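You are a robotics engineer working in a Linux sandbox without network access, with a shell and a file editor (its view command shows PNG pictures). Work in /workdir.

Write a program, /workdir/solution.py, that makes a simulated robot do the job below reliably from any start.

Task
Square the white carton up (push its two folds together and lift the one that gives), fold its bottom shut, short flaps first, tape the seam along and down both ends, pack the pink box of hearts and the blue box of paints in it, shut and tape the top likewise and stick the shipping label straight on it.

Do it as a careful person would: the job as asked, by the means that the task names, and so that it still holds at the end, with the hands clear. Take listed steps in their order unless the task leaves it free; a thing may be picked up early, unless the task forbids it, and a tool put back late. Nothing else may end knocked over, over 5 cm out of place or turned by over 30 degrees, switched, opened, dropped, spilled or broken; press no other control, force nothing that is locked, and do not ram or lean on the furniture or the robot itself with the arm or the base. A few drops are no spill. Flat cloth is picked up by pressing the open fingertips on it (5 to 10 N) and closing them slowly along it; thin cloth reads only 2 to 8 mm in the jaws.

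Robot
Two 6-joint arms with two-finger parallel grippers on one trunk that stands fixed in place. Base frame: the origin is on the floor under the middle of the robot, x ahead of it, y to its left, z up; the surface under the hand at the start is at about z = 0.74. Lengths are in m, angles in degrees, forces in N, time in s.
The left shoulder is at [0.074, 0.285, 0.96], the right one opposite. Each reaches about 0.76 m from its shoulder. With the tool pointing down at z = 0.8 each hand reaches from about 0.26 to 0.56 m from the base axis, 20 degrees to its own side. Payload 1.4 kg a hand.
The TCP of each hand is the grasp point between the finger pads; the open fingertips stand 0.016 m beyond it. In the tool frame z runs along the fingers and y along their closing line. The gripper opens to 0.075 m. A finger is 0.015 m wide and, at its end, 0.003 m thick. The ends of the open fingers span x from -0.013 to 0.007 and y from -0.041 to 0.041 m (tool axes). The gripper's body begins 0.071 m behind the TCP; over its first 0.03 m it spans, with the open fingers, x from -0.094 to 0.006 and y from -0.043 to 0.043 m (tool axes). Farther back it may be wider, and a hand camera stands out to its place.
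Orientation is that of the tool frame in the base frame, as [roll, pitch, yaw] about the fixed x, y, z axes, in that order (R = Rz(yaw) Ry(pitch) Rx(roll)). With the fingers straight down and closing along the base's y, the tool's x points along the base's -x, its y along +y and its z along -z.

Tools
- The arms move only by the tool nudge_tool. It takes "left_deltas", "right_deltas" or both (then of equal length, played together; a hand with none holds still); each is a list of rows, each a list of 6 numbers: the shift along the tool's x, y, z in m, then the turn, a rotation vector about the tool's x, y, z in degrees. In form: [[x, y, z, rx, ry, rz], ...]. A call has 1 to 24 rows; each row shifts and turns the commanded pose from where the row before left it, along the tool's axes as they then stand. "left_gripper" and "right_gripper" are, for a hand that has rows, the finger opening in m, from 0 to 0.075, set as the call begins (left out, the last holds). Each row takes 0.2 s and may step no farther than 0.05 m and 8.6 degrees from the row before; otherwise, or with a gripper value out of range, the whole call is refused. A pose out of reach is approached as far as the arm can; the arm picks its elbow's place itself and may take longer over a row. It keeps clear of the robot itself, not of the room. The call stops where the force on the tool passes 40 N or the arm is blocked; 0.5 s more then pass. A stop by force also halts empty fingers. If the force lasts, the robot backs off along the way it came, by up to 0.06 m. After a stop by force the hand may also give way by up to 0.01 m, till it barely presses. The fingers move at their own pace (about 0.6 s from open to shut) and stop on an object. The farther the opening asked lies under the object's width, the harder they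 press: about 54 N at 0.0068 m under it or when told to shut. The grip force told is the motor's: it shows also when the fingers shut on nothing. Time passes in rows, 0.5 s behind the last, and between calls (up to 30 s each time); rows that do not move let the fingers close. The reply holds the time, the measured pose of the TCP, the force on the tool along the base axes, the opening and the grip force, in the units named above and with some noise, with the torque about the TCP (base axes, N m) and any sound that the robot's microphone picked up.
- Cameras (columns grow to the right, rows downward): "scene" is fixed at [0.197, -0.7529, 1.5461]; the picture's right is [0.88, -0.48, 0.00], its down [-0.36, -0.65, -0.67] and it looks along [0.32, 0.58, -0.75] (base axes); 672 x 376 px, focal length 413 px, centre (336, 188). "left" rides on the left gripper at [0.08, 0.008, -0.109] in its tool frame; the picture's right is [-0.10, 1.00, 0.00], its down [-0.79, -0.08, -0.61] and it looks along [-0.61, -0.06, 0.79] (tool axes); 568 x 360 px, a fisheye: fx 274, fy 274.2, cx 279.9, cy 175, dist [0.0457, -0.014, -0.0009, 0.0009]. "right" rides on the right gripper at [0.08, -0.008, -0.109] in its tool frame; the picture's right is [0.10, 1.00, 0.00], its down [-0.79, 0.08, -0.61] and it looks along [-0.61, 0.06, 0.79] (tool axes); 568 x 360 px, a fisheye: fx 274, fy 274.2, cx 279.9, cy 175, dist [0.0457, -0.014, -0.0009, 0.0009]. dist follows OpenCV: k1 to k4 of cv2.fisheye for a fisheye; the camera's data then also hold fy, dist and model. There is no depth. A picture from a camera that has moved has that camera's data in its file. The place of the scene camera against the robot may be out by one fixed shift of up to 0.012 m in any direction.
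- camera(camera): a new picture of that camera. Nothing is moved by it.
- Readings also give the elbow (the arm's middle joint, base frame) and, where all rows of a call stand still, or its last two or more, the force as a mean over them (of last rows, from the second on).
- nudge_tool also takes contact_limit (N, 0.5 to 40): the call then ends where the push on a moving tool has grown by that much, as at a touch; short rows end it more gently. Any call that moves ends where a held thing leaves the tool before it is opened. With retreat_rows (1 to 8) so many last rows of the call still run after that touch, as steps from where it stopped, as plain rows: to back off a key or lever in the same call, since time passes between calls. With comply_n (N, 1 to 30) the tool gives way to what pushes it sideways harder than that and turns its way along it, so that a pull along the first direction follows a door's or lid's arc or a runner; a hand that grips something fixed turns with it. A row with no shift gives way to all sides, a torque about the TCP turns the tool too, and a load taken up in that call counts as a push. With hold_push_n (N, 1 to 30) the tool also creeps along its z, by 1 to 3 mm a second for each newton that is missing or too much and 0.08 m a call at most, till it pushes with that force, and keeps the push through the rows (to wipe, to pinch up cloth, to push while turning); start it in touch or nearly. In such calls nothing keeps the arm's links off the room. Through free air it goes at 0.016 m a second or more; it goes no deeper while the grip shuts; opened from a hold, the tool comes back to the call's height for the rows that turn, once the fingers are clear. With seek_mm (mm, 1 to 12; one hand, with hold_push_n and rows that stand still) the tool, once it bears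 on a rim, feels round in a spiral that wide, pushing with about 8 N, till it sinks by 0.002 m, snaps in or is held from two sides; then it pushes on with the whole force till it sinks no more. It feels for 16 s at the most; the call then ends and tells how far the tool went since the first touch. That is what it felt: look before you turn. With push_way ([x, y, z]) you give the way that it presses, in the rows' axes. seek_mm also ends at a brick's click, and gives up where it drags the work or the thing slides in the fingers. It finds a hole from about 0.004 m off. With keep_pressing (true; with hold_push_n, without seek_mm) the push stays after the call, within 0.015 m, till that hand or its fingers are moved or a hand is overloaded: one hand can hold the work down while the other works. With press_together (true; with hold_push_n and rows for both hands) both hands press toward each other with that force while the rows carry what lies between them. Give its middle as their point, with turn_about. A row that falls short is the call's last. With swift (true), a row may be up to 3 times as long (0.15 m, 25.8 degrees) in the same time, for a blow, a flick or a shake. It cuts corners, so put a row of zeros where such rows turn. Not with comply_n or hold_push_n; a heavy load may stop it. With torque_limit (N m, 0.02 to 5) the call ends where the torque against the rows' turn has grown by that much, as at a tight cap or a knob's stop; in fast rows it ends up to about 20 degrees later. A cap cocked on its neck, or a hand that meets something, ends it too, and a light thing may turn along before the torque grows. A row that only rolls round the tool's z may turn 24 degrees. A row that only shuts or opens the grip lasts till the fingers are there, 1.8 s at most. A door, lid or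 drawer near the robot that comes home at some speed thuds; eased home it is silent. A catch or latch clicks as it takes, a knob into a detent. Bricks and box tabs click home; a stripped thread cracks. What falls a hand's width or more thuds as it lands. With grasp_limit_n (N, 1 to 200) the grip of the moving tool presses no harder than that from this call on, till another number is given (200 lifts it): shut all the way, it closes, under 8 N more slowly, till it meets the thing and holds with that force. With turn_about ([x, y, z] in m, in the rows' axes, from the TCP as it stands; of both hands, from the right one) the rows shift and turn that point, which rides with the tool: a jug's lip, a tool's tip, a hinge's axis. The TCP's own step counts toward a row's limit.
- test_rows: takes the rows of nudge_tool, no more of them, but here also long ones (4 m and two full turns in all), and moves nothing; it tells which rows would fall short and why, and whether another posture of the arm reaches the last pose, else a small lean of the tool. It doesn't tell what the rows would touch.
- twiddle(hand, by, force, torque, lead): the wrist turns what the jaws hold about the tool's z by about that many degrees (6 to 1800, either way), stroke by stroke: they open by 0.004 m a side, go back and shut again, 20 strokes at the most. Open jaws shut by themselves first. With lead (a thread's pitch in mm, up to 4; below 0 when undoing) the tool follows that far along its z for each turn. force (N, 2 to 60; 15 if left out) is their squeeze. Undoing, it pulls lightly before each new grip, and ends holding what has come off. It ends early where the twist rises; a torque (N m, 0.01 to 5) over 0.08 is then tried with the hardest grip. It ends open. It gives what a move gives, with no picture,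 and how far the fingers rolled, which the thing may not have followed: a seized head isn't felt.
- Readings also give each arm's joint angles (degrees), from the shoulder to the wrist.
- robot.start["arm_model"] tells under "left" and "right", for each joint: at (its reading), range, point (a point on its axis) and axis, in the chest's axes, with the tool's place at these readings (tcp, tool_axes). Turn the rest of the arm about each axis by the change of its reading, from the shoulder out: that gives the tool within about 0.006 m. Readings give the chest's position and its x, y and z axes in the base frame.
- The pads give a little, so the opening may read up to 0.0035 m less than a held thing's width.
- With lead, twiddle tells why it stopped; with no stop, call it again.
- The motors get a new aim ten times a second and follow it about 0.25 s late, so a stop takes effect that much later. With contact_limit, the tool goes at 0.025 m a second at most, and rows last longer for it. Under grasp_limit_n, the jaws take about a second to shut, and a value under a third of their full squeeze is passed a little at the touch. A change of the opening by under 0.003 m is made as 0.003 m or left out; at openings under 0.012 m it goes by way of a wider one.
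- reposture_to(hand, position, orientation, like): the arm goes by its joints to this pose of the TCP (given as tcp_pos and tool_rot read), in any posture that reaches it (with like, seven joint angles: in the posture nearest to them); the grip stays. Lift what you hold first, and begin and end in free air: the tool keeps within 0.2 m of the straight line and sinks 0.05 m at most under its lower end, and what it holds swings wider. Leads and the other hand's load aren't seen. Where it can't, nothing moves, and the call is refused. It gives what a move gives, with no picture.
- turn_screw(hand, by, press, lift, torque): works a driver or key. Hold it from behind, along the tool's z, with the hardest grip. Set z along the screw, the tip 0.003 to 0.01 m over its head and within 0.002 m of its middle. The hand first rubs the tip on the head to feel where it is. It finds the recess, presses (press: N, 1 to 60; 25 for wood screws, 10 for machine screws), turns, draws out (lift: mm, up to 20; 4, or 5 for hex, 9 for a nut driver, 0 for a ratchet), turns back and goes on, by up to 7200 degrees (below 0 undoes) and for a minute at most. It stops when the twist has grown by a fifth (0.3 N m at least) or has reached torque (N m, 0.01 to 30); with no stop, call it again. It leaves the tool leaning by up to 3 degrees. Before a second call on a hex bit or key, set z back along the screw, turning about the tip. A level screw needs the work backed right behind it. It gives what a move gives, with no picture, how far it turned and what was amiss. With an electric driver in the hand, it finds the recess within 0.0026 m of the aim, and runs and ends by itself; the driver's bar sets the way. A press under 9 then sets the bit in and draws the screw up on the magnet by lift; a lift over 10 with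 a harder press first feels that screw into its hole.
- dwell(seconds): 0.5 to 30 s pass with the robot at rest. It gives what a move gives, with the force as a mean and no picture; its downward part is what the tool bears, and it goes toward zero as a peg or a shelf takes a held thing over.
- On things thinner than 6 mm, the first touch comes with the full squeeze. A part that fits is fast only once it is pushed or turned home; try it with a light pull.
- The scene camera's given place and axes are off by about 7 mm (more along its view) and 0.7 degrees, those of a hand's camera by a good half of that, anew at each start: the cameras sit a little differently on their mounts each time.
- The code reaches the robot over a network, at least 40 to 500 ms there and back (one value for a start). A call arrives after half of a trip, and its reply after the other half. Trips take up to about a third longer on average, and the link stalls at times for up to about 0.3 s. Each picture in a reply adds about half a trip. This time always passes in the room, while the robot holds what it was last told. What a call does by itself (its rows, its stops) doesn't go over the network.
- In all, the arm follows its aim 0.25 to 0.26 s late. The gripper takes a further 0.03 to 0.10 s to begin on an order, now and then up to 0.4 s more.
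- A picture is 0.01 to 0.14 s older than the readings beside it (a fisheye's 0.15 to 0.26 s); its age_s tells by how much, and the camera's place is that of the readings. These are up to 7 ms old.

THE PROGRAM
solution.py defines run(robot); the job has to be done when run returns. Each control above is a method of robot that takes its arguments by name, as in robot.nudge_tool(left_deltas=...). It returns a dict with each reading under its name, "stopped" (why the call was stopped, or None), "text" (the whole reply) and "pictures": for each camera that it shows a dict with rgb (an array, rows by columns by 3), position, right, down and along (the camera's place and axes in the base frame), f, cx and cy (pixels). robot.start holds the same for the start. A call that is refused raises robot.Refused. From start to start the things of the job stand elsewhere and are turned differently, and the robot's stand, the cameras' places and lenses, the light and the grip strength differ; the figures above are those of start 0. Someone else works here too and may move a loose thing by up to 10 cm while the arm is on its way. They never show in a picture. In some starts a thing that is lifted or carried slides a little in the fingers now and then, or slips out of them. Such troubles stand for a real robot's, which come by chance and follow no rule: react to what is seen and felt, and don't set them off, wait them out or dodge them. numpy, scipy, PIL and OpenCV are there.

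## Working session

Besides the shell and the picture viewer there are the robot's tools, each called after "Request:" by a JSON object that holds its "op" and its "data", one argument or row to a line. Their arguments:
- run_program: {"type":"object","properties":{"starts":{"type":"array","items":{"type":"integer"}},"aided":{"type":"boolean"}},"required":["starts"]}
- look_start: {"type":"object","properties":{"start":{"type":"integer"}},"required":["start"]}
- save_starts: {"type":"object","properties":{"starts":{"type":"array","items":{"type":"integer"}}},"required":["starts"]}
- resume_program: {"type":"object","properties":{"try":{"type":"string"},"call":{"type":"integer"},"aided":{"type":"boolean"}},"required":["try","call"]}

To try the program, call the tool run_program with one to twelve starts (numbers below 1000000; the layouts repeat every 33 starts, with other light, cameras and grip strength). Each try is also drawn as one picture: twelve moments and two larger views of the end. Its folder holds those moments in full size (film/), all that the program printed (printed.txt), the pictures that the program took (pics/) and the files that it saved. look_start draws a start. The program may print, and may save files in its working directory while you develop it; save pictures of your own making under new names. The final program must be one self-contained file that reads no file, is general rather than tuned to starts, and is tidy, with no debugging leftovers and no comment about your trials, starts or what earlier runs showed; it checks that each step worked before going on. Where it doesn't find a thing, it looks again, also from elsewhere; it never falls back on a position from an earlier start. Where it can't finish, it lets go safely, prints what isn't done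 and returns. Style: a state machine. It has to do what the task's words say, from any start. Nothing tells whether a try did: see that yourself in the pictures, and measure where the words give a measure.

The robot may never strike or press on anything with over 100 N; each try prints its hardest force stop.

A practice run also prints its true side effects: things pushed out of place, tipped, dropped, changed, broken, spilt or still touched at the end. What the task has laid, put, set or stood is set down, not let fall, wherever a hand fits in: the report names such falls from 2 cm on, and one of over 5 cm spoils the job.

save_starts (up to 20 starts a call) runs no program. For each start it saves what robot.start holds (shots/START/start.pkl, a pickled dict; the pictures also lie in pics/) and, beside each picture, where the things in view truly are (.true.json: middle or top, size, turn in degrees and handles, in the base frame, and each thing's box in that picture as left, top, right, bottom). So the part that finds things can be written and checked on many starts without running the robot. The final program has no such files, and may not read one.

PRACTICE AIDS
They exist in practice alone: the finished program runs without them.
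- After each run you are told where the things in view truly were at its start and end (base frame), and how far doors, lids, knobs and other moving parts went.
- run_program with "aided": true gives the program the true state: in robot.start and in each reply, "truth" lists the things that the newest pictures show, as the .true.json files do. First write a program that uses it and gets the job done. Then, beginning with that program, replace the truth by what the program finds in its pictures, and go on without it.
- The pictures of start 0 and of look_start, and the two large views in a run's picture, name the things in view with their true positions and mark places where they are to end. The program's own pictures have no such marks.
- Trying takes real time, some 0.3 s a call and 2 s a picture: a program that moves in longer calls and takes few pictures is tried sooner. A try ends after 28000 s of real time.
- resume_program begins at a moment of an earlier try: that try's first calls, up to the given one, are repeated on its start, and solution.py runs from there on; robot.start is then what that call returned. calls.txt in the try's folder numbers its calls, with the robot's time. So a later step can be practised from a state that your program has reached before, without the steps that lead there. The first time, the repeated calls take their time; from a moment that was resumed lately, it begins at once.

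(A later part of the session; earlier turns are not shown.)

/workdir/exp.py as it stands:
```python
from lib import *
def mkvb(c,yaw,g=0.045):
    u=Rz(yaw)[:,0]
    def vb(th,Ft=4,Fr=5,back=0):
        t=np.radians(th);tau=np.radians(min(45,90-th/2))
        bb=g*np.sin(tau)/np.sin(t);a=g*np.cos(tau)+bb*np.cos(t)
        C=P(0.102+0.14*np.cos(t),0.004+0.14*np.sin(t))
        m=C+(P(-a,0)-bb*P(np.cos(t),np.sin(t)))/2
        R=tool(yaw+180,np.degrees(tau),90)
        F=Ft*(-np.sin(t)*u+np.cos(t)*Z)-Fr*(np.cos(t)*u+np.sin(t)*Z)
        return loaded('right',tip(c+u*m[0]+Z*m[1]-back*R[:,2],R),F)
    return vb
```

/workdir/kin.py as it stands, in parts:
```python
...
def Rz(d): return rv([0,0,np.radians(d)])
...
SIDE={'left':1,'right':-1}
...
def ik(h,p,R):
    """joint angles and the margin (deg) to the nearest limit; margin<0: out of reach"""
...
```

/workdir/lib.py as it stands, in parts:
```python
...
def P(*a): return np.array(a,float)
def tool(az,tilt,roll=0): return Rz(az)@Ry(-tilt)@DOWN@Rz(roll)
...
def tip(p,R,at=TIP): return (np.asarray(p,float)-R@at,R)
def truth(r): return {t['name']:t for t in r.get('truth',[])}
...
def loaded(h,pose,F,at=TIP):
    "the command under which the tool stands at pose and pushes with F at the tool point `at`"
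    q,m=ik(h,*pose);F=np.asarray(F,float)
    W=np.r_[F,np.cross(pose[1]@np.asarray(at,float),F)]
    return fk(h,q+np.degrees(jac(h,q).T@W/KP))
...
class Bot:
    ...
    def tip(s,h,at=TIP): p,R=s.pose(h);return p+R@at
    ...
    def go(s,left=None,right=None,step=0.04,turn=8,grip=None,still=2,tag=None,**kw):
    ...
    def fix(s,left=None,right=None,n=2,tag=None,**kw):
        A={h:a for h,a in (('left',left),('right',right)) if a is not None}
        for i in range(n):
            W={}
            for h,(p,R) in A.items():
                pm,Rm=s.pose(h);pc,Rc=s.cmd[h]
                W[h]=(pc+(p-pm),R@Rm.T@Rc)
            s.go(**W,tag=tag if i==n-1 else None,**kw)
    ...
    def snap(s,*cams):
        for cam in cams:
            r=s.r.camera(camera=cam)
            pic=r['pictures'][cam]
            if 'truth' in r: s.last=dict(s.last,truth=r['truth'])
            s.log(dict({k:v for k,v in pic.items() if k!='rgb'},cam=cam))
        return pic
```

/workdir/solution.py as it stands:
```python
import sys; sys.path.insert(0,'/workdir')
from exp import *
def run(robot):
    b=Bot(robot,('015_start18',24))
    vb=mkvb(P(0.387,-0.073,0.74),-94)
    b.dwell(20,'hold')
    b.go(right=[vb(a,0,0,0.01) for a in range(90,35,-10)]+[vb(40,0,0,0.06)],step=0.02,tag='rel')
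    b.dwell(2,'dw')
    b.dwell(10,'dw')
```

Request:
{"op": "resume_program", "data": {
  "try": "015_start18",
  "call": 24,
  "aided": true
}}

```text
start 18: the program ran to its end; ended at 87 s after 4 calls; force stops 0; side effects: ro carton is still touched; picture: runs/016_start18/film.png
truly, at the start (base frame, m): white carton middle [0.378, -0.111, 0.742], turned -94.0 degrees; pink box of hearts middle [0.339, 0.121, 0.76], turned 117.0 degrees; white carton inside top [0.334, -0.108, 0.813], turned -94.0 degrees; blue box of paints middle [0.488, 0.243, 0.757], turned -82.0 degrees; shipping label middle [0.629, 0.124, 0.815], turned -79.0 degrees; white carton front bottom flap middle [0.292, -0.105, 0.742], turned to 0.0 degrees (shut 90.0, open 0.0); white carton left bottom flap middle [0.298, -0.076, 0.748], turned to 0.0 degrees (shut 90.0, open 0.0); white carton back bottom flap middle [0.283, -0.245, 0.751], turned to 0.0 degrees (shut 90.0, open 0.0); white carton left wall middle [0.38, -0.081, 0.748], turned to 2.0 degrees (shut 90.0, open 0.0); white carton back wall middle [0.37, -0.25, 0.751], turned to 178.0 degrees (shut 90.0, open 0.0); white carton right bottom flap middle [0.285, -0.275, 0.744], turned to -0.0 degrees (shut 90.0, open 0.0); white carton right wall middle [0.368, -0.281, 0.744], turned to 2.0 degrees (shut 90.0, open 0.0); white carton left top flap middle [0.463, -0.086, 0.748], turned to 0.0 degrees (shut 90.0, open 0.0); white carton front top flap middle [0.465, -0.116, 0.742], turned to 0.0 degrees (shut 90.0, open 0.0); white carton back top flap middle [0.456, -0.256, 0.751], turned to 0.0 degrees (shut 90.0, open 0.0); red tape gun middle [0.455, -0.464, 0.769], turned 21.0 degrees
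truly, at the end (base frame, m): white carton middle [0.387, -0.073, 0.742], turned -93.0 degrees; pink box of hearts middle [0.339, 0.121, 0.76], turned 117.0 degrees; white carton inside top [0.343, -0.07, 0.813], turned -93.0 degrees; blue box of paints middle [0.488, 0.243, 0.757], turned -82.0 degrees; shipping label middle [0.629, 0.124, 0.815], turned -79.0 degrees; white carton left wall middle [0.39, -0.023, 0.792], turned to 42.0 degrees (shut 90.0, open 0.0); white carton right wall middle [0.378, -0.226, 0.789], turned to 42.0 degrees (shut 90.0, open 0.0); white carton left bottom flap middle [0.308, -0.019, 0.792], turned to 0.0 degrees (shut 90.0, open 0.0); white carton back wall middle [0.381, -0.176, 0.839], turned to 138.0 degrees (shut 90.0, open 0.0); white carton left top flap middle [0.472, -0.028, 0.792], turned to 0.0 degrees (shut 90.0, open 0.0); white carton right bottom flap middle [0.296, -0.221, 0.789], turned to -0.0 degrees (shut 90.0, open 0.0); white carton right top flap middle [0.46, -0.23, 0.789], turned to 0.1 degrees (shut 90.0, open 0.0); white carton back bottom flap middle [0.295, -0.171, 0.839], turned to 0.0 degrees (shut 90.0, open 0.0); white carton front bottom flap middle [0.301, -0.068, 0.742], turned to 0.1 degrees (shut 90.0, open 0.0); white carton back top flap middle [0.467, -0.181, 0.839], turned to 0.0 degrees (shut 90.0, open 0.0); red tape gun middle [0.455, -0.464, 0.769], turned 21.0 degrees
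truly, parts that move: white carton front bottom flap turns from 90 (shut) to 0 (open) degrees: 0 at the start, 0 to 0.2 on the way, 0.1 at the end; white carton left bottom flap turns from 90 (shut) to 0 (open) degrees: 0 at the start, 0 to 0 on the way, 0 at the end; white carton back bottom flap turns from 90 (shut) to 0 (open) degrees: 0 at the start, 0 to 0 on the way, 0 at the end; white carton left wall turns from 90 (shut) to 0 (open) degrees: 2 at the start, 2 to 98 on the way, 42 at the end; white carton back wall turns from 90 (shut) to 0 (open) degrees: 178 at the start, 82 to 178 on the way, 138 at the end; white carton right bottom flap turns from 90 (shut) to 0 (open) degrees: -0 at the start, -0 to -0 on the way, -0 at the end; white carton right wall turns from 90 (shut) to 0 (open) degrees: 2 at the start, 2 to 98 on the way, 42 at the end; white carton left top flap turns from 90 (shut) to 0 (open) degrees: 0 at the start, 0 to 0 on the way, 0 at the end
#25 hold l[0.39  0.029 0.738] F[ -0.5  -7.9 -13.7] r[ 0.382 -0.155  0.9  ] F[  0.3   3.  -11.4] BW=88 |[0.387, -0.073, 0.744] y-93 t1
#26 rel r[ 0.372 -0.268  0.863] F[-0.8 -0.5 -0. ] BW=138 |[0.387, -0.073, 0.742] y-93 t0
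#27 dw l[0.39  0.029 0.738] F[ -0.5  -7.9 -13.7] r[ 0.372 -0.268  0.863] F[-0.8 -0.5  0. ] BW=138 |[0.387, -0.073, 0.742] y-93 t0
#28 dw l[0.39  0.029 0.738] F[ -0.5  -7.6 -13.3] r[ 0.373 -0.268  0.863] F[-0.8 -0.4 -0.1] BW=138 |[0.387, -0.073, 0.742] y-93 t0
```

```bash
cd /workdir
cat > t1.py <<'E'
from lib import *
for h in SIDE:
  for cx in (0.42,0.46,0.5):
    for cy in (-0.2,-0.12,-0.05):
      s=f'{h} {cx} {cy}: '
      for az in (-20,0,20):
        for tilt in (70,85):
          best=max((ik(h,P(cx,cy,0.882)-0.05*Rz(az)[:,0],tool(az,tilt,r))[1],r) for r in (90,-90))
          s+=f' az{az} t{tilt}:{best[0]:4.0f}{"+" if best[1]>0 else "-"}'
      print(s)
E
python3 t1.py
```

```text
left 0.42 -0.2:  az-20 t70:  40+ az-20 t85:  34+ az0 t70:   7+ az0 t85:  14+ az20 t70: -50- az20 t85: -34-
left 0.42 -0.12:  az-20 t70:  43+ az-20 t85:  20+ az0 t70:  25+ az0 t85:  16+ az20 t70: -16+ az20 t85: -28+
left 0.42 -0.05:  az-20 t70:  43+ az-20 t85:   7+ az0 t70:  27+ az0 t85:  19+ az20 t70:  18+ az20 t85:   3+
left 0.46 -0.2:  az-20 t70:  44+ az-20 t85:  34+ az0 t70:   4+ az0 t85:  16- az20 t70: -59+ az20 t85: -50-
left 0.46 -0.12:  az-20 t70:  46+ az-20 t85:  22+ az0 t70:  28+ az0 t85:  20+ az20 t70: -17+ az20 t85:  -8+
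left 0.46 -0.05:  az-20 t70:  43+ az-20 t85:  10+ az0 t70:  31+ az0 t85:  24+ az20 t70:  19+ az20 t85:   5+
left 0.5 -0.2:  az-20 t70:  39+ az-20 t85:  33+ az0 t70:  -1+ az0 t85:  18- az20 t70: -52- az20 t85: -34-
left 0.5 -0.12:  az-20 t70:  44+ az-20 t85:  24+ az0 t70:  31+ az0 t85:  24+ az20 t70: -19+ az20 t85:  -1+
left 0.5 -0.05:  az-20 t70:  41+ az-20 t85:  13+ az0 t70:  34+ az0 t85:  28+ az20 t70:  17+ az20 t85:   8+
right 0.42 -0.2:  az-20 t70:  26- az-20 t85:   4- az0 t70:   9- az0 t85: -27- az20 t70:   2+ az20 t85: -42+
right 0.42 -0.12:  az-20 t70:  21- az-20 t85:   9- az0 t70:  24- az0 t85:  -6- az20 t70:   9- az20 t85: -28-
right 0.42 -0.05:  az-20 t70:  19- az-20 t85:   5- az0 t70:  32- az0 t85:   9- az20 t70:  22- az20 t85: -12-
right 0.46 -0.2:  az-20 t70:  31- az-20 t85:   5- az0 t70:  16- az0 t85: -18- az20 t70:  11+ az20 t85: -26+
right 0.46 -0.12:  az-20 t70:  24- az-20 t85:  14- az0 t70:  30- az0 t85:  -3- az20 t70:  16- az20 t85: -20-
right 0.46 -0.05:  az-20 t70:  21- az-20 t85:   9- az0 t70:  36- az0 t85:  10- az20 t70:  28- az20 t85:  -7-
right 0.5 -0.2:  az-20 t70:  34- az-20 t85:   8- az0 t70:  24- az0 t85: -11- az20 t70:  20+ az20 t85: -15+
right 0.5 -0.12:  az-20 t70:  27- az-20 t85:  19- az0 t70:  36- az0 t85:   1- az20 t70:  24- az20 t85: -12-
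right 0.5 -0.05:  az-20 t70:  23- az-20 t85:  13- az0 t70:  41- az0 t85:  13- az20 t70:  31- az20 t85:  -2-
```

```bash
cd /workdir; cat > lay.py <<'E'
import json,glob,numpy as np
def load(s):
    T={}
    for f in sorted(glob.glob(f'/workdir/shots/{s}/pics/*.true.json')):
        d=json.load(open(f))
        for t in (d if isinstance(d,list) else d.get('things',d)): T[t['name']]=t
    return T
if __name__=='__main__':
  for s in range(33):
    T=load(s);o=f'{s:2d}'
    for n in ('white carton','pink box of hearts','blue box of paints','shipping label','red tape gun','carton leaflet'):
        t=T.get(n);o+=f" {n.split()[0][0]}({t['centre'][0]:.2f},{t['centre'][1]:5.2f},{t.get('yaw',0):4.0f})" if t else ' '*19
    print(o)
E
python3 lay.py
```

```text
 0 w(0.34,-0.26, -59) p(0.34, 0.00, -50) b(0.34, 0.18, -81) s(0.55, 0.03,-111) r(0.40,-0.60,   9) c(0.74,-0.31, -87)
 1                    p(0.29, 0.05, -13) b(0.46, 0.10, 120) s(0.62, 0.12, -95) r(0.40,-0.44,   9)                   
 2 w(0.48,-0.19, -58) p(0.45, 0.04, 173) b(0.52, 0.23,-123) s(0.61,-0.00, -60)                                      
 3 w(0.43,-0.07, -90) p(0.47, 0.13,  26) b(0.41, 0.31, 157) s(0.59, 0.17, -90)                                      
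 4 w(0.48,-0.10, -79) p(0.44, 0.10, -94) b(0.46, 0.26, -64) s(0.62, 0.24, -75) r(0.55,-0.42,  20)                   
 5 w(0.32,-0.07, -63) p(0.36, 0.11, 124) b(0.40, 0.27,-107) s(0.51, 0.17, -85) r(0.43,-0.41,  19) c(0.73,-0.17, -89)
 6 w(0.38,-0.18, -94) p(0.35, 0.01,-123) b(0.41, 0.20, 116) s(0.55, 0.01,-106)                                      
 7 w(0.37,-0.25, -64) p(0.43,-0.01,  98) b(0.42, 0.14,  21) s(0.61, 0.07,-114) r(0.45,-0.58,  31)                   
 8 w(0.48,-0.11, -86) p(0.48, 0.11,-106) b(0.49, 0.29,-135) s(0.64, 0.17, -90)                                      
 9                    p(0.50, 0.27,  41) b(0.37, 0.25, -12) s(0.66, 0.24, -65)                                      
10                    p(0.48, 0.17, 110) b(0.44, 0.32,-134) s(0.70, 0.20, -57) r(0.56,-0.42,  -3)                   
11 w(0.35,-0.03, -75) p(0.33, 0.17, 158) b(0.41, 0.39,  32) s(0.54, 0.23, -62)                                      
12 w(0.44,-0.15, -89) p(0.43, 0.10, 147) b(0.35, 0.24, -14) s(0.58, 0.17, -76) r(0.49,-0.49,  14) c(0.73,-0.14, -74)
13 w(0.41,-0.13, -65) p(0.41, 0.05, 103) b(0.48, 0.18,  99) s(0.63, 0.05, -75)                                      
14 w(0.43,-0.04, -33) p(0.53, 0.22, -95) b(0.38, 0.25, -27) s(0.68, 0.17, -67)                                      
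15                    p(0.51, 0.03,-106) b(0.45, 0.19, -60) s(0.70, 0.05, -66)                                      
16 w(0.48,-0.17, -90) p(0.49, 0.02,  84) b(0.35, 0.02, -22) s(0.64, 0.07, -90) r(0.51,-0.56,  10)                   
17                    p(0.48, 0.17,-114) b(0.72, 0.01,-170) s(0.65, 0.21, -67)                                      
18 w(0.38,-0.11, -94) p(0.34, 0.12, 117) b(0.49, 0.24, -82) s(0.63, 0.12, -79) r(0.46,-0.46,  21)                   
19 w(0.38,-0.12, -90) p(0.35, 0.06,  40) b(0.24, 0.16,   7) s(0.54, 0.12, -90)                                      
20 w(0.52,-0.11, -90) p(0.47, 0.08,  75) b(0.46, 0.22, -33) s(0.71, 0.04, -97)                                      
21                    p(0.44, 0.10,-116) b(0.44, 0.30,  85) s(0.68, 0.15,-104)                                      
22 w(0.32,-0.07, -73) p(0.32, 0.13,  25) b(0.47, 0.17,-120) s(0.60, 0.08, -78)                                      
23 w(0.44,-0.30, -63) p(0.38,-0.03, 106) b(0.45, 0.18,-158) s(0.68,-0.02, -62)                                      
24 w(0.51,-0.17, -95) p(0.51, 0.02, -94) b(0.51, 0.17,  51) s(0.67, 0.07, -82)                                      
25 w(0.39,-0.21,-119) p(0.33,-0.01, -48) b(0.39, 0.13, 165) s(0.56, 0.12, -90) r(0.43,-0.57,   7)                   
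26                    p(0.41, 0.06, 106) b(0.41, 0.25, -79) s(0.56, 0.27,-117)                                      
27 w(0.36,-0.22, -16) p(0.30, 0.04,  25) b(0.33, 0.19,   0) s(0.58, 0.06,-103) r(0.41,-0.49, -13) c(0.75,-0.26, -91)
28 w(0.39,-0.19, -82) p(0.50, 0.01, -82) b(0.44, 0.12,  -1) s(0.67, 0.07, -99) r(0.54,-0.52,   8)                   
29 w(0.47,-0.16, -83) p(0.40, 0.09, -93) b(0.45, 0.21, -84) s(0.65, 0.10, -94) r(0.49,-0.47,  12)                   
30 w(0.46,-0.14, -62) p(0.38, 0.11,-175) b(0.40, 0.30, -29) s(0.58, 0.17, -66) r(0.52,-0.46,  28)                   
31 w(0.44,-0.15,-139) p(0.35, 0.04,  85) b(0.34, 0.17,-160) s(0.56, 0.11,-121)                                      
32 w(0.48,-0.17, -90) p(0.45,-0.01,  86) b(0.47, 0.15, 164) s(0.64, 0.07, -90)                                      
```

```bash
cd /workdir; cat runs/012_start18/solution.py; cat runs/012_start18/printed.txt | cut -c1-170; head -20 runs/013_start18/solution.py
```

```text
import sys; sys.path.insert(0,'/workdir')
from lib import *
import time
def run(robot):
    b=Bot(robot)
    c=P(0.378,-0.111,0.74);u=Rz(-94)[:,0];w=Rz(-94)[:,1];Z=P(0,0,1)
    RL=tool(-94,38,-90);RR=tool(86,20)
    print(ik('left',P(0.38,0,0.76),RL))
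    def tipL(du,z): return (c+u*du+Z*z-RL@[-0.003,0,0.016],RL)
    def tipR(du,z,R=RR): return (c+u*du+Z*z-R@[-0.003,0,0.016],R)
    def rep(F): print(F,b.pose('left')[0],b.pose('right')[0],wrench(b,'left').round(1),wrench(b,'right').round(1),brief(b.last)[:18],brief(b.last)[55:100],b.last['stopped'])
    b.go(left=tipL(-0.125,0.06),right=tipR(0.265,0.08),grip={'left':0.0,'right':0.06},still=3,verbose=False)
    b.go(left=tipL(-0.115,0.0),right=tipR(0.262,0.003),still=3,step=0.02,verbose=False)
    for F in (0,3,8,14,20):
        b.go(left=loaded('left',tipL(-0.115,0.0),u*max(0,F-2)-Z*8),right=loaded('right',tipR(0.235,0.0),-u*F-Z*1),still=2,step=0.01,verbose=False)
        rep(F)
    b.snap('left');b.snap('right')
    for z in (0.005,0.01,0.015,0.02,0.03,0.04,0.05):
        b.go(right=loaded('right',tipR(0.235,z),-u*F),still=3,step=0.01,verbose=False)
        rep(z)
        if truth(b.last)['white carton back wall']['now']<172: break
    b.snap('scene');b.snap('left');b.snap('right')
(array([28.4378, 48.2394, 99.2534, 14.5953, 55.9093, 29.9704]), np.float64(53.909274009151375))
0 [0.3834 0.0203 0.7511] [ 0.3604 -0.3658  0.7565] [ 0.  -1.3 -7.2] [ 0.9  2.5 -6. ] BW=178 LW=2 RW=2 B carton [0.378, -0.111, 0.742] y-94.0 t0 | pe  None
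3 [0.3833 0.02   0.7512] [ 0.3611 -0.3628  0.7564] [ 0.  -2.4 -7.3] [ 1.1  4.9 -4.7] BW=178 LW=2 RW=2 B carton [0.378, -0.111, 0.742] y-94.0 t0 | pe  None
8 [0.3825 0.0185 0.7519] [ 0.3616 -0.3421  0.7568] [-0.3 -7.  -7.6] [ 0.5  5.5 -2.3] BW=178 LW=2 RW=2 B carton [0.38, -0.092, 0.742] y-93.0 t0 | pe g None
14 [0.3824 0.0173 0.7526] [ 0.3613 -0.3402  0.7568] [ -0.6 -12.6  -7.6] [ 0.8 11.2 -1.9] BW=178 LW=2 RW=2 B carton [0.38, -0.092, 0.742] y-93.0 t0 | pe g None
20 [0.3821 0.0158 0.7531] [ 0.3616 -0.3386  0.757 ] [ -1.  -18.3  -7.5] [ 1.1 16.9 -1.6] BW=178 LW=2 RW=2 B carton [0.38, -0.092, 0.742] y-93.0 t0 | pe g None
0.005 [0.3821 0.0157 0.7531] [ 0.3616 -0.3386  0.7573] [ -1.  -18.3  -7.5] [ 0.5 16.5  2.7] BW=178 LW=2 RW=2 B =-0 | carton [0.38, -0.092, 0.742] y-93.0 t0 None
0.01 [0.3821 0.0157 0.7531] [ 0.3613 -0.3384  0.7597] [ -1.  -18.3  -7.5] [ 0.1 16.3  4.6] BW=178 LW=2 RW=2 B =-0 | carton [0.38, -0.092, 0.743] y-94.0 t0 None
0.015 [0.3821 0.0157 0.7531] [ 0.3604 -0.3385  0.7647] [ -1.  -18.3  -7.6] [ 0.1 16.3  4.8] BW=178 LW=2 RW=2 B =-0 | carton [0.379, -0.092, 0.744] y-94.0 t1 None
0.02 [0.3821 0.0156 0.7531] [ 0.3593 -0.3382  0.769 ] [ -1.  -18.3  -7.6] [ 0.1 16.2  5.1] BW=178 LW=2 RW=2 B =-0 | carton [0.379, -0.092, 0.745] y-94.0 t2 None
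0.03 [0.3821 0.0155 0.7531] [ 0.3596 -0.3375  0.78  ] [ -1.  -18.2  -7.6] [ 0.3 16.1  3.9] BW=178 LW=2 RW=2 B =-0 | carton [0.379, -0.092, 0.748] y-94.0 t4 None
0.04 [0.3821 0.0151 0.7533] [ 0.3563 -0.334   0.79  ] [ -1.  -17.9  -7.2] [ 0.6 15.6  2.5] BW=166 LW=14 RW=14 Rt=-0 | carton [0.38, -0.093, 0.742] y-94.0 t None
import sys; sys.path.insert(0,'/workdir')
from lib import *
def run(robot):
    b=Bot(robot)
    c=P(0.378,-0.111,0.74);u=Rz(-94)[:,0];w=Rz(-94)[:,1]
    RL=tool(-94,38,-90);RR=tool(86,20)
    L=lambda du,z: tip(c+u*du+Z*z,RL)
    Rr=lambda du,z: tip(c+u*du+Z*z,RR)
    b.go(left=L(-0.125,0.06),right=Rr(0.265,0.08),grip={'left':0.0,'right':0.06})
    b.go(left=L(-0.115,0.0),right=Rr(0.262,0.003),still=3,step=0.02)
    for F in (0,3,8,14,22):
        b.go(left=loaded('left',L(-0.115,0.0),u*max(0,F-2)-Z*8),right=loaded('right',Rr(0.235,0.0),-u*F-Z*1),step=0.01)
    for z in (0.01,0.02,0.03,0.04,0.05):
        b.go(right=loaded('right',Rr(0.235,z),-u*F),step=0.01,tag=z)
        if truth(b.last)['white carton back wall']['now']<172: break
    for a,F in ((20,12),(30,8),(45,5),(60,3),(75,3),(90,2),(105,2)):
        r=0.14;s,cs=np.sin(np.radians(a)),np.cos(np.radians(a))
        b.go(left=loaded('left',L(-0.12,0.0),-Z*8),right=loaded('right',Rr(0.085+r*cs+0.007,r*s-0.01),-(u*cs+Z*s)*F),step=0.01,tag=a)
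    b.snap('scene')
    b.go(right=Rr(0.13,0.135),step=0.01,tag='rel')
```

```bash
cd /workdir; cat >> exp.py <<'E'
def cpose(b):
    t=truth(b.last)['white carton'];return P(t['centre'][0],t['centre'][1],0.74),t['yaw']
def theta(b):
    T=truth(b.last)
    return 180-T['white carton back wall']['now'] if 'white carton back wall' in T else T['white carton left wall']['now']
def square(b,c,yaw):
    u=Rz(yaw)[:,0]
    RL=tool(yaw,38,-90);RR=tool(yaw+180,20)
    L=lambda du,z: tip(c+u*du+Z*z,RL)
    Rr=lambda du,z: tip(c+u*du+Z*z,RR)
    b.go(left=L(-0.125,0.06),right=Rr(0.26,0.08),grip={'left':0.0,'right':0.06})
    b.go(left=L(-0.115,0.0),right=Rr(0.258,0.003),still=3,step=0.02,tag='down')
    for F in (3,10,22):
        b.go(left=loaded('left',L(-0.115,0.0),u*max(0,F-2)-Z*8),right=loaded('right',Rr(0.235,0.0),-u*F-Z*1),step=0.01,tag=F)
    for z in (0.01,0.02,0.03,0.04,0.05,0.06):
        b.go(right=loaded('right',Rr(0.235,z),-u*F),step=0.01,tag=z)
        if theta(b)>8: break
    for a,F in ((25,16),(40,10),(55,5),(70,3),(85,2)):
        r=0.125;s,cs=np.sin(np.radians(a)),np.cos(np.radians(a))
        b.go(left=loaded('left',L(-0.12,0.0),-Z*8),right=loaded('right',Rr(0.085+r*cs+0.015,r*s),-(u*cs+Z*s)*F),step=0.01,tag=a)
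    return L,Rr
E
cat > solution.py <<'E'
import sys; sys.path.insert(0,'/workdir')
from exp import *
def run(robot):
    b=Bot(robot)
    c,yaw=cpose(b);u=Rz(yaw)[:,0]
    m=c+0.07*u
    def at(p,z,az,F=0): return loaded('right',tip(P(p[0],p[1],z),tool(az,0)),-Z*F)
    b.go(right=at(m,0.80,0))
    b.go(right=at(m,0.752,0,7),step=0.015,tag='press')
    b.go(right=at(m,0.752,20,7),turn=4,tag='turn')
    b.go(right=at(m+[0.08,0.02,0],0.752,4,7),step=0.015,turn=4,tag='drag')
    b.go(right=at(m+[0.08,0.02,0],0.83,4),tag='up')
    c,yaw=cpose(b);u=Rz(yaw)[:,0]
    L,Rr=square(b,c,yaw)
    for a in (100,110,120,130):
        r=0.115;s,cs=np.sin(np.radians(a)),np.cos(np.radians(a))
        RL=tool(yaw,55,-90)
        b.go(left=loaded('left',tip(c-0.12*u,RL),-Z*5),right=Rr(0.10+r*cs,r*s),step=0.01,tag=a)
    b.snap('scene')
    b.go(right=[Rr(0.08,0.12),Rr(0.15,0.13),Rr(0.2,0.2)],step=0.015,tag='rel')
    b.go(left=[L(-0.14,0.03),L(-0.2,0.12),L(-0.25,0.22)],tag='away')
    b.snap('scene')
E
```

```text
(no output)
```

Request:
{"op": "run_program", "data": {
  "starts": [18],
  "aided": true
}}

```text
start 18: the program ran to its end; ended at 52 s after 26 calls; force stops 0; side effects: none; picture: runs/017_start18/film.png
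truly, at the start (base frame, m): white carton middle [0.378, -0.111, 0.742], turned -94.0 degrees; pink box of hearts middle [0.339, 0.121, 0.76], turned 117.0 degrees; white carton inside top [0.334, -0.108, 0.813], turned -94.0 degrees; blue box of paints middle [0.488, 0.243, 0.757], turned -82.0 degrees; shipping label middle [0.629, 0.124, 0.815], turned -79.0 degrees; white carton front bottom flap middle [0.292, -0.105, 0.742], turned to 0.0 degrees (shut 90.0, open 0.0); white carton left bottom flap middle [0.298, -0.076, 0.748], turned to 0.0 degrees (shut 90.0, open 0.0); white carton back bottom flap middle [0.283, -0.245, 0.751], turned to 0.0 degrees (shut 90.0, open 0.0); white carton left wall middle [0.38, -0.081, 0.748], turned to 2.0 degrees (shut 90.0, open 0.0); white carton back wall middle [0.37, -0.25, 0.751], turned to 178.0 degrees (shut 90.0, open 0.0); white carton right bottom flap middle [0.285, -0.275, 0.744], turned to -0.0 degrees (shut 90.0, open 0.0); white carton right wall middle [0.368, -0.281, 0.744], turned to 2.0 degrees (shut 90.0, open 0.0); white carton left top flap middle [0.463, -0.086, 0.748], turned to 0.0 degrees (shut 90.0, open 0.0); white carton front top flap middle [0.465, -0.116, 0.742], turned to 0.0 degrees (shut 90.0, open 0.0); white carton back top flap middle [0.456, -0.256, 0.751], turned to 0.0 degrees (shut 90.0, open 0.0); red tape gun middle [0.455, -0.464, 0.769], turned 21.0 degrees
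truly, at the end (base frame, m): white carton middle [0.475, -0.137, 0.742], turned -100.0 degrees; pink box of hearts middle [0.339, 0.121, 0.76], turned 117.0 degrees; white carton inside top [0.431, -0.129, 0.813], turned -100.0 degrees; blue box of paints middle [0.488, 0.243, 0.757], turned -82.0 degrees; shipping label middle [0.629, 0.124, 0.815], turned -79.0 degrees; white carton right wall middle [0.456, -0.246, 0.813], turned to 82.7 degrees (shut 90.0, open 0.0); white carton right bottom flap middle [0.375, -0.231, 0.813], turned to 1.1 degrees (shut 90.0, open 0.0); white carton back wall middle [0.472, -0.154, 0.884], turned to 97.3 degrees (shut 90.0, open 0.0); white carton back bottom flap middle [0.387, -0.139, 0.884], turned to 1.3 degrees (shut 90.0, open 0.0); white carton left wall middle [0.49, -0.045, 0.813], turned to 82.7 degrees (shut 90.0, open 0.0); white carton right top flap middle [0.537, -0.259, 0.813], turned to -0.0 degrees (shut 90.0, open 0.0); white carton left bottom flap middle [0.409, -0.031, 0.813], turned to 0.0 degrees (shut 90.0, open 0.0); label feeder middle [0.662, 0.13, 0.777], turned -79.0 degrees; white carton left top flap middle [0.571, -0.059, 0.813], turned to 1.3 degrees (shut 90.0, open 0.0); white carton back top flap middle [0.557, -0.168, 0.885], turned to -0.4 degrees (shut 90.0, open 0.0); red tape gun middle [0.455, -0.464, 0.769], turned 21.0 degrees
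truly, parts that move: white carton front bottom flap turns from 90 (shut) to 0 (open) degrees: 0 at the start, 0 to 1.2 on the way, 1.2 at the end; white carton left bottom flap turns from 90 (shut) to 0 (open) degrees: 0 at the start, 0 to 0 on the way, 0 at the end; white carton back bottom flap turns from 90 (shut) to 0 (open) degrees: 0 at the start, 0 to 5.1 on the way, 1.3 at the end; white carton left wall turns from 90 (shut) to 0 (open) degrees: 2 at the start, 2 to 135 on the way, 82.7 at the end; white carton back wall turns from 90 (shut) to 0 (open) degrees: 178 at the start, 45 to 178 on the way, 97.3 at the end; white carton right bottom flap turns from 90 (shut) to 0 (open) degrees: -0 at the start, -0 to 1.1 on the way, 1.1 at the end; white carton right wall turns from 90 (shut) to 0 (open) degrees: 2 at the start, 2 to 135 on the way, 82.7 at the end; white carton left top flap turns from 90 (shut) to 0 (open) degrees: 0 at the start, 0 to 3.3 on the way, 1.3 at the end
5 -0.163  0.751] F[ 1.5 -0.1 -5.2] BW=178 |[0.457, -0.095, 0.742] y-102 t0
#5 up r[ 0.449 -0.159  0.821] F[ 0.5 -0.4  3.8] BW=178 |[0.457, -0.095, 0.742] y-103 t0
#7 down l[0.488 0.017 0.752] F[ 0.3 -0.8 -0.4] r[ 0.403 -0.349  0.749] F[ 0.6  0.6 -3.1] BW=178 |[0.457, -0.095, 0.742] y-103 t0
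#8 3 l[0.483 0.021 0.74 ] F[-0.3 -1.2 -6.7] r[ 0.411 -0.316  0.748] F[ 0.6  1.6 -4.2] BW=178 |[0.46, -0.08, 0.742] y-102 t0
#9 10 l[0.482 0.018 0.74 ] F[-1.7 -7.5 -6.8] r[ 0.412 -0.313  0.748] F[ 1.9  7.7 -3.4] BW=178 |[0.461, -0.078, 0.742] y-102 t0
#10 22 l[0.48  0.014 0.742] F[ -4.2 -18.5  -6.5] r[ 0.413 -0.309  0.748] F[ 4.1 18.7 -1.8] BW=178 |[0.461, -0.078, 0.742] y-102 t0
#11 0.01 r[ 0.413 -0.309  0.748] F[ 2.6 18.   4.4] BW=178 |[0.461, -0.078, 0.742] y-102 t0
#12 0.02 r[ 0.412 -0.309  0.757] F[ 2.2 17.9  5.3] BW=174 |[0.461, -0.079, 0.742] y-102 t0
#13 0.03 r[ 0.405 -0.307  0.765] F[ 2.6 17.6  5.5] BW=171 |[0.461, -0.079, 0.742] y-102 t0
#14 25 l[0.486 0.036 0.739] F[-0.3 -3.3 -9.3] r[ 0.397 -0.288  0.775] F[ 1.9 10.5  0.5] BW=167 |[0.464, -0.062, 0.742] y-103 t0
#15 40 l[0.486 0.037 0.739] F[-0.3 -3.4 -9.3] r[ 0.397 -0.285  0.799] F[1.  6.4 1.2] BW=167 |[0.463, -0.061, 0.749] y-103 t4
#16 55 l[0.486 0.037 0.739] F[-0.3 -3.4 -9.3] r[ 0.399 -0.281  0.822] F[1.  5.4 3.9] BW=169 |[0.462, -0.06, 0.757] y-104 t9
#17 70 l[0.486 0.037 0.739] F[-0.3 -3.4 -9.3] r[ 0.398 -0.275  0.839] F[2.  8.2 4.1] BW=169 |[0.462, -0.059, 0.762] y-104 t12
#18 85 l[0.486 0.037 0.739] F[-0.3 -3.4 -9.2] r[ 0.412 -0.237  0.857] F[ 1.4  6.4 -0.5] BW=127 |[0.47, -0.063, 0.742] y-99 t1
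#19 100 l[0.489 0.037 0.742] F[ 2.9 -1.9  4.5] r[ 0.416 -0.214  0.87 ] F[  3.8   7.4 -10.6] BW=115 Bb=3 |[0.47, -0.064, 0.744] y-100 t1
#20 110 l[0.488 0.036 0.743] F[ 2.8 -2.   3.4] r[ 0.421 -0.189  0.879] F[  5.4   7.  -18. ] BW=103 Bb=5 |[0.471, -0.065, 0.745] y-101 t2
#21 120 l[0.484 0.026 0.752] F[ 2.4 -1.3 -2.4] r[ 0.448 -0.121  0.864] F[ 2.7 -0.5 -9.5] BW=56 Lt=3 |[0.475, -0.091, 0.749] y-99 t4
#22 130 l[0.484 0.026 0.752] F[ 2.1 -1.4 -2.7] r[ 0.449 -0.115  0.851] F[ 2.4  0.7 -9.8] BW=45 Lt=3 |[0.476, -0.106, 0.753] y-98 t6
#24 rel r[ 0.409 -0.29   0.927] F[-0.5 -0.4  7.2] BW=97 |[0.475, -0.137, 0.742] y-100 t0
!! reach left -18.3 [  6.  67.  14. 105.  52.  -9.]
   >> ['left hand out of reach, approached as far as the arm can: row 6 (row 6: joint 4 at its end (1 is at the shoulder); short by 0.026 m and 0.0 degrees)']
#25 away l[0.504 0.102 0.858] F[-5.5 19.4 20.4] BW=97 |[0.475, -0.137, 0.742] y-100 t0
```

```bash
cd /workdir; head -5 runs/017_start18/printed.txt; cat > solution.py <<'E'
import sys; sys.path.insert(0,'/workdir')
from exp import *
def run(robot):
    b=Bot(robot,('017_start18',24))
    c,yaw=cpose(b);u=Rz(yaw)[:,0];w=Rz(yaw)[:,1]
    m=np.array(truth(b.last)['white carton back wall']['centre'])
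    R=tool(yaw+90,82,90)
    p,R0=b.cmd['left']
    b.go(left=[(p+[0,0.04,0.08],R0),(P(0.36,0.08,0.95),tool(-40,45,30)),(m-0.16*w+[0,0.03,0.04],tool(yaw+90,70,90))],right=[(P(0.40,-0.36,0.96),tool(40,15))]*3,grip={'left':0.075},tag='pre')
    b.go(left=(m-0.15*w+Z*0.012,R));b.fix(left=(m-0.15*w+Z*0.012,R),n=1,tag='pre2')
    b.snap('left','scene')
    pc,Rc=b.cmd['left']
    b.go(left=(pc+0.115*w-Z*0.012,Rc),step=0.015,tag='in')
    pc,Rc=b.cmd['left']
    b.go(left=(pc+Z*0.012,Rc),grip={'left':0.0},still=4,tag='grip');print(b.last['left_finger_gap'])
    b.snap('left','scene')
    pc,Rc=b.cmd['left']
    b.go(left=[(pc+Z*0.05,tool(yaw+90,65,90)),(P(0.45,-0.12,1.0),tool(10,30,90)),(P(0.45,-0.05,0.97),tool(45,0,90)),(P(0.45,-0.03,0.95),tool(90,0,90))],step=0.02,turn=6,tag='turned')
    b.snap('scene')
    for z in (0.93,0.92,0.91,0.90):
        b.go(left=(P(0.45,-0.03,z),tool(90,0,90)),step=0.01,tag=z)
    b.snap('scene')
E
```

```text
#2 press r[ 0.371 -0.181  0.751] F[ 0.2 -0.1 -6.7] BW=178 |[0.378, -0.111, 0.742] y-94 t0
#3 turn r[ 0.363 -0.184  0.752] F[ 0.8 -0.  -6.6] BW=178 |[0.377, -0.113, 0.742] y-92 t0
#4 drag r[ 0.435 -0.163  0.751] F[ 1.5 -0.1 -5.2] BW=178 |[0.457, -0.095, 0.742] y-102 t0
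#5 up r[ 0.449 -0.159  0.821] F[ 0.5 -0.4  3.8] BW=178 |[0.457, -0.095, 0.742] y-103 t0
#7 down l[0.488 0.017 0.752] F[ 0.3 -0.8 -0.4] r[ 0.403 -0.349  0.749] F[ 0.6  0.6 -3.1] BW=178 |[0.457, -0.095, 0.742] y-103 t0
```

Request:
{"op": "resume_program", "data": {
  "try": "017_start18",
  "call": 24,
  "aided": true
}}

```text
start 18: the program ran to its end; ended at 75 s after 17 calls; force stops 0; side effects: ro carton back bottom is still touched; picture: runs/018_start18/film.png
truly, at the start (base frame, m): white carton middle [0.378, -0.111, 0.742], turned -94.0 degrees; pink box of hearts middle [0.339, 0.121, 0.76], turned 117.0 degrees; white carton inside top [0.334, -0.108, 0.813], turned -94.0 degrees; blue box of paints middle [0.488, 0.243, 0.757], turned -82.0 degrees; shipping label middle [0.629, 0.124, 0.815], turned -79.0 degrees; white carton front bottom flap middle [0.292, -0.105, 0.742], turned to 0.0 degrees (shut 90.0, open 0.0); white carton left bottom flap middle [0.298, -0.076, 0.748], turned to 0.0 degrees (shut 90.0, open 0.0); white carton back bottom flap middle [0.283, -0.245, 0.751], turned to 0.0 degrees (shut 90.0, open 0.0); white carton left wall middle [0.38, -0.081, 0.748], turned to 2.0 degrees (shut 90.0, open 0.0); white carton back wall middle [0.37, -0.25, 0.751], turned to 178.0 degrees (shut 90.0, open 0.0); white carton right bottom flap middle [0.285, -0.275, 0.744], turned to -0.0 degrees (shut 90.0, open 0.0); white carton right wall middle [0.368, -0.281, 0.744], turned to 2.0 degrees (shut 90.0, open 0.0); white carton left top flap middle [0.463, -0.086, 0.748], turned to 0.0 degrees (shut 90.0, open 0.0); white carton front top flap middle [0.465, -0.116, 0.742], turned to 0.0 degrees (shut 90.0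, open 0.0); white carton back top flap middle [0.456, -0.256, 0.751], turned to 0.0 degrees (shut 90.0, open 0.0); red tape gun middle [0.455, -0.464, 0.769], turned 21.0 degrees
truly, at the end (base frame, m): white carton middle [0.495, -0.202, 0.804], turned -71.0 degrees; pink box of hearts middle [0.339, 0.121, 0.76], turned 117.0 degrees; white carton back bottom flap middle [0.441, -0.115, 0.942], turned to -11.2 degrees (shut 90.0, open 0.0); white carton back wall middle [0.515, -0.099, 0.901], turned to 59.6 degrees (shut 90.0, open 0.0); white carton left bottom flap middle [0.4, -0.074, 0.865], turned to 0.0 degrees (shut 90.0, open 0.0); white carton left wall middle [0.473, -0.057, 0.832], turned to 120.4 degrees (shut 90.0, open 0.0); white carton right bottom flap middle [0.464, -0.262, 0.907], turned to 0.3 degrees (shut 90.0, open 0.0); white carton front bottom flap middle [0.419, -0.221, 0.84], turned to 1.1 degrees (shut 90.0, open 0.0); white carton back top flap middle [0.592, -0.08, 0.866], turned to -0.4 degrees (shut 90.0, open 0.0); white carton right wall middle [0.537, -0.245, 0.873], turned to 120.4 degrees (shut 90.0, open 0.0); white carton left top flap middle [0.547, -0.04, 0.799], turned to 2.4 degrees (shut 90.0, open 0.0); white carton front top flap middle [0.573, -0.183, 0.772], turned to 5.3 degrees (shut 90.0, open 0.0); white carton right top flap middle [0.611, -0.227, 0.84], turned to -0.4 degrees (shut 90.0, open 0.0); red tape gun middle [0.455, -0.464, 0.769], turned 21.0 degrees; label feeder middle [0.662, 0.13, 0.777], turned -79.0 degrees; carton leaflet middle [0.773, -0.241, 0.873], turned -100.0 degrees
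truly, parts that move: white carton front bottom flap turns from 90 (shut) to 0 (open) degrees: 0 at the start, 0 to 2.5 on the way, 1.1 at the end; white carton left bottom flap turns from 90 (shut) to 0 (open) degrees: 0 at the start, 0 to 0 on the way, 0 at the end; white carton back bottom flap turns from 90 (shut) to 0 (open) degrees: 0 at the start, -12.5 to 6.4 on the way, -11.2 at the end; white carton left wall turns from 90 (shut) to 0 (open) degrees: 2 at the start, 2 to 135 on the way, 120.4 at the end; white carton back wall turns from 90 (shut) to 0 (open) degrees: 178 at the start, 45 to 178 on the way, 59.6 at the end; white carton right bottom flap turns from 90 (shut) to 0 (open) degrees: -0 at the start, -0 to 1.1 on the way, 0.3 at the end; white carton right wall turns from 90 (shut) to 0 (open) degrees: 2 at the start, 2 to 135 on the way, 120.4 at the end; white carton left top flap turns from 90 (shut) to 0 (open) degrees: 0 at the start, 0 to 3.3 on the way, 2.4 at the end
#26 pre l[ 0.325 -0.096  0.916] F[ 0.6 -0.2  1.6] r[ 0.404 -0.354  0.94 ] F[-0.2 -0.2  2.4] BW=97 |[0.475, -0.137, 0.742] y-100 t0
#28 pre2 l[ 0.34  -0.133  0.895] F[-1.1  0.3  0.9] BW=97 |[0.475, -0.137, 0.742] y-100 t0
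#31 in l[ 0.449 -0.155  0.892] F[ 1.2 -0.3 -1.5] BW=98 |[0.48, -0.138, 0.742] y-97 t0
#32 grip l[ 0.449 -0.155  0.89 ] F[ 1.1 -0.3 -1.3] BW=101 Bb=6 Fb=2 |[0.486, -0.136, 0.749] y-97 t4
0.0339
!! reach left -44.6 [ 48.  65.  14.  98. 101. -10.]
   >> ['stopped in row 4 (left hand): the held thing left the tool; the commanded pose is now the measured one']
#35 turned l[ 0.45  -0.155  0.93 ] F[-0.1  0.1 -0.1] BW=97 Bb=-6 Ft=4 |[0.451, -0.145, 0.775] y-97 t17
!! reach left -27.7 [ 45.  68.  14.  95. 104.  27.]
   >> ["left hand out of reach, approached as far as the arm can: row 5 (row 5: the arm can't take that pose from this posture; short by 0.007 m and 8.0 degrees)"]
#37 0.93 l[ 0.461 -0.121  0.955] F[  44.2   23.1 -110.3] BW=86 Bb=-12 Ft=6 |[0.462, -0.179, 0.808] y-73 t28
!! reach left -23.8 [37. 69. 14. 98. 90. 37.]
#38 0.92 l[ 0.458 -0.106  0.929] F[  37.5   31.3 -107.2] BW=64 Bb=-12 Ft=5 Lt=2 |[0.475, -0.193, 0.798] y-72 t25
!! reach left -22.1 [37. 70. 14. 97. 90. 37.]
#39 0.91 l[ 0.466 -0.105  0.924] F[  35.4   30.1 -106.1] BW=60 Bb=-12 Ft=5 Lt=2 |[0.488, -0.2, 0.801] y-71 t26
!! reach left -20.4 [37. 71. 14. 96. 90. 37.]
#40 0.9 l[ 0.475 -0.105  0.925] F[  34.6   27.2 -105.2] BW=60 Bb=-11 Ft=5 Lt=2 |[0.495, -0.202, 0.804] y-71 t27
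```

```bash
cd /workdir
cat > t1.py <<'E'
from lib import *
print('tip reach from J1 axis, tool tilted outward, margin>=5')
for z in (0.75,0.8,0.85,0.9,0.95,1.0,1.05,1.1):
    s=f'z{z:.2f} '
    for tilt in (-20,0,10,20,30,45,60,75,90):
        ok=[r for r in np.arange(0.05,0.9,0.01) if ik('left',*tip(P(0.06+r,0.3,z),tool(0,tilt)))[1]>=5]
        s+=f' t{tilt}:'+(f'{ok[0]:.2f}-{ok[-1]:.2f}' if ok else '    -    ')
    print(s)
E
python3 t1.py
```

```text
tip reach from J1 axis, tool tilted outward, margin>=5
z0.75  t-20:0.05-0.39 t0:0.08-0.48 t10:0.12-0.52 t20:0.17-0.57 t30:0.22-0.61 t45:0.28-0.67 t60:0.36-0.72 t75:0.51-0.75 t90:0.63-0.75
z0.80  t-20:0.05-0.37 t0:0.05-0.47 t10:0.07-0.52 t20:0.12-0.56 t30:0.19-0.61 t45:0.27-0.67 t60:0.33-0.72 t75:0.46-0.76 t90:0.61-0.76
z0.85  t-20:0.05-0.33 t0:0.05-0.46 t10:0.05-0.50 t20:0.05-0.55 t30:0.09-0.60 t45:0.21-0.66 t60:0.32-0.72 t75:0.38-0.76 t90:0.58-0.77
z0.90  t-20:0.05-0.27 t0:0.05-0.43 t10:0.05-0.48 t20:0.05-0.53 t30:0.06-0.58 t45:0.14-0.65 t60:0.25-0.71 t75:0.36-0.76 t90:0.52-0.78
z0.95  t-20:    -     t0:0.08-0.38 t10:0.07-0.46 t20:0.07-0.51 t30:0.07-0.56 t45:0.10-0.63 t60:0.19-0.70 t75:0.31-0.75 t90:0.38-0.78
z1.00  t-20:    -     t0:    -     t10:0.14-0.40 t20:0.11-0.48 t30:0.09-0.53 t45:0.10-0.61 t60:0.15-0.68 t75:0.23-0.74 t90:0.35-0.77
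z1.05  t-20:    -     t0:    -     t10:    -     t20:0.17-0.42 t30:0.13-0.49 t45:0.10-0.57 t60:0.14-0.65 t75:0.19-0.72 t90:0.25-0.76
z1.10  t-20:    -     t0:    -     t10:    -     t20:    -     t30:0.19-0.44 t45:0.12-0.53 t60:0.14-0.62 t75:0.17-0.69 t90:0.22-0.74
```

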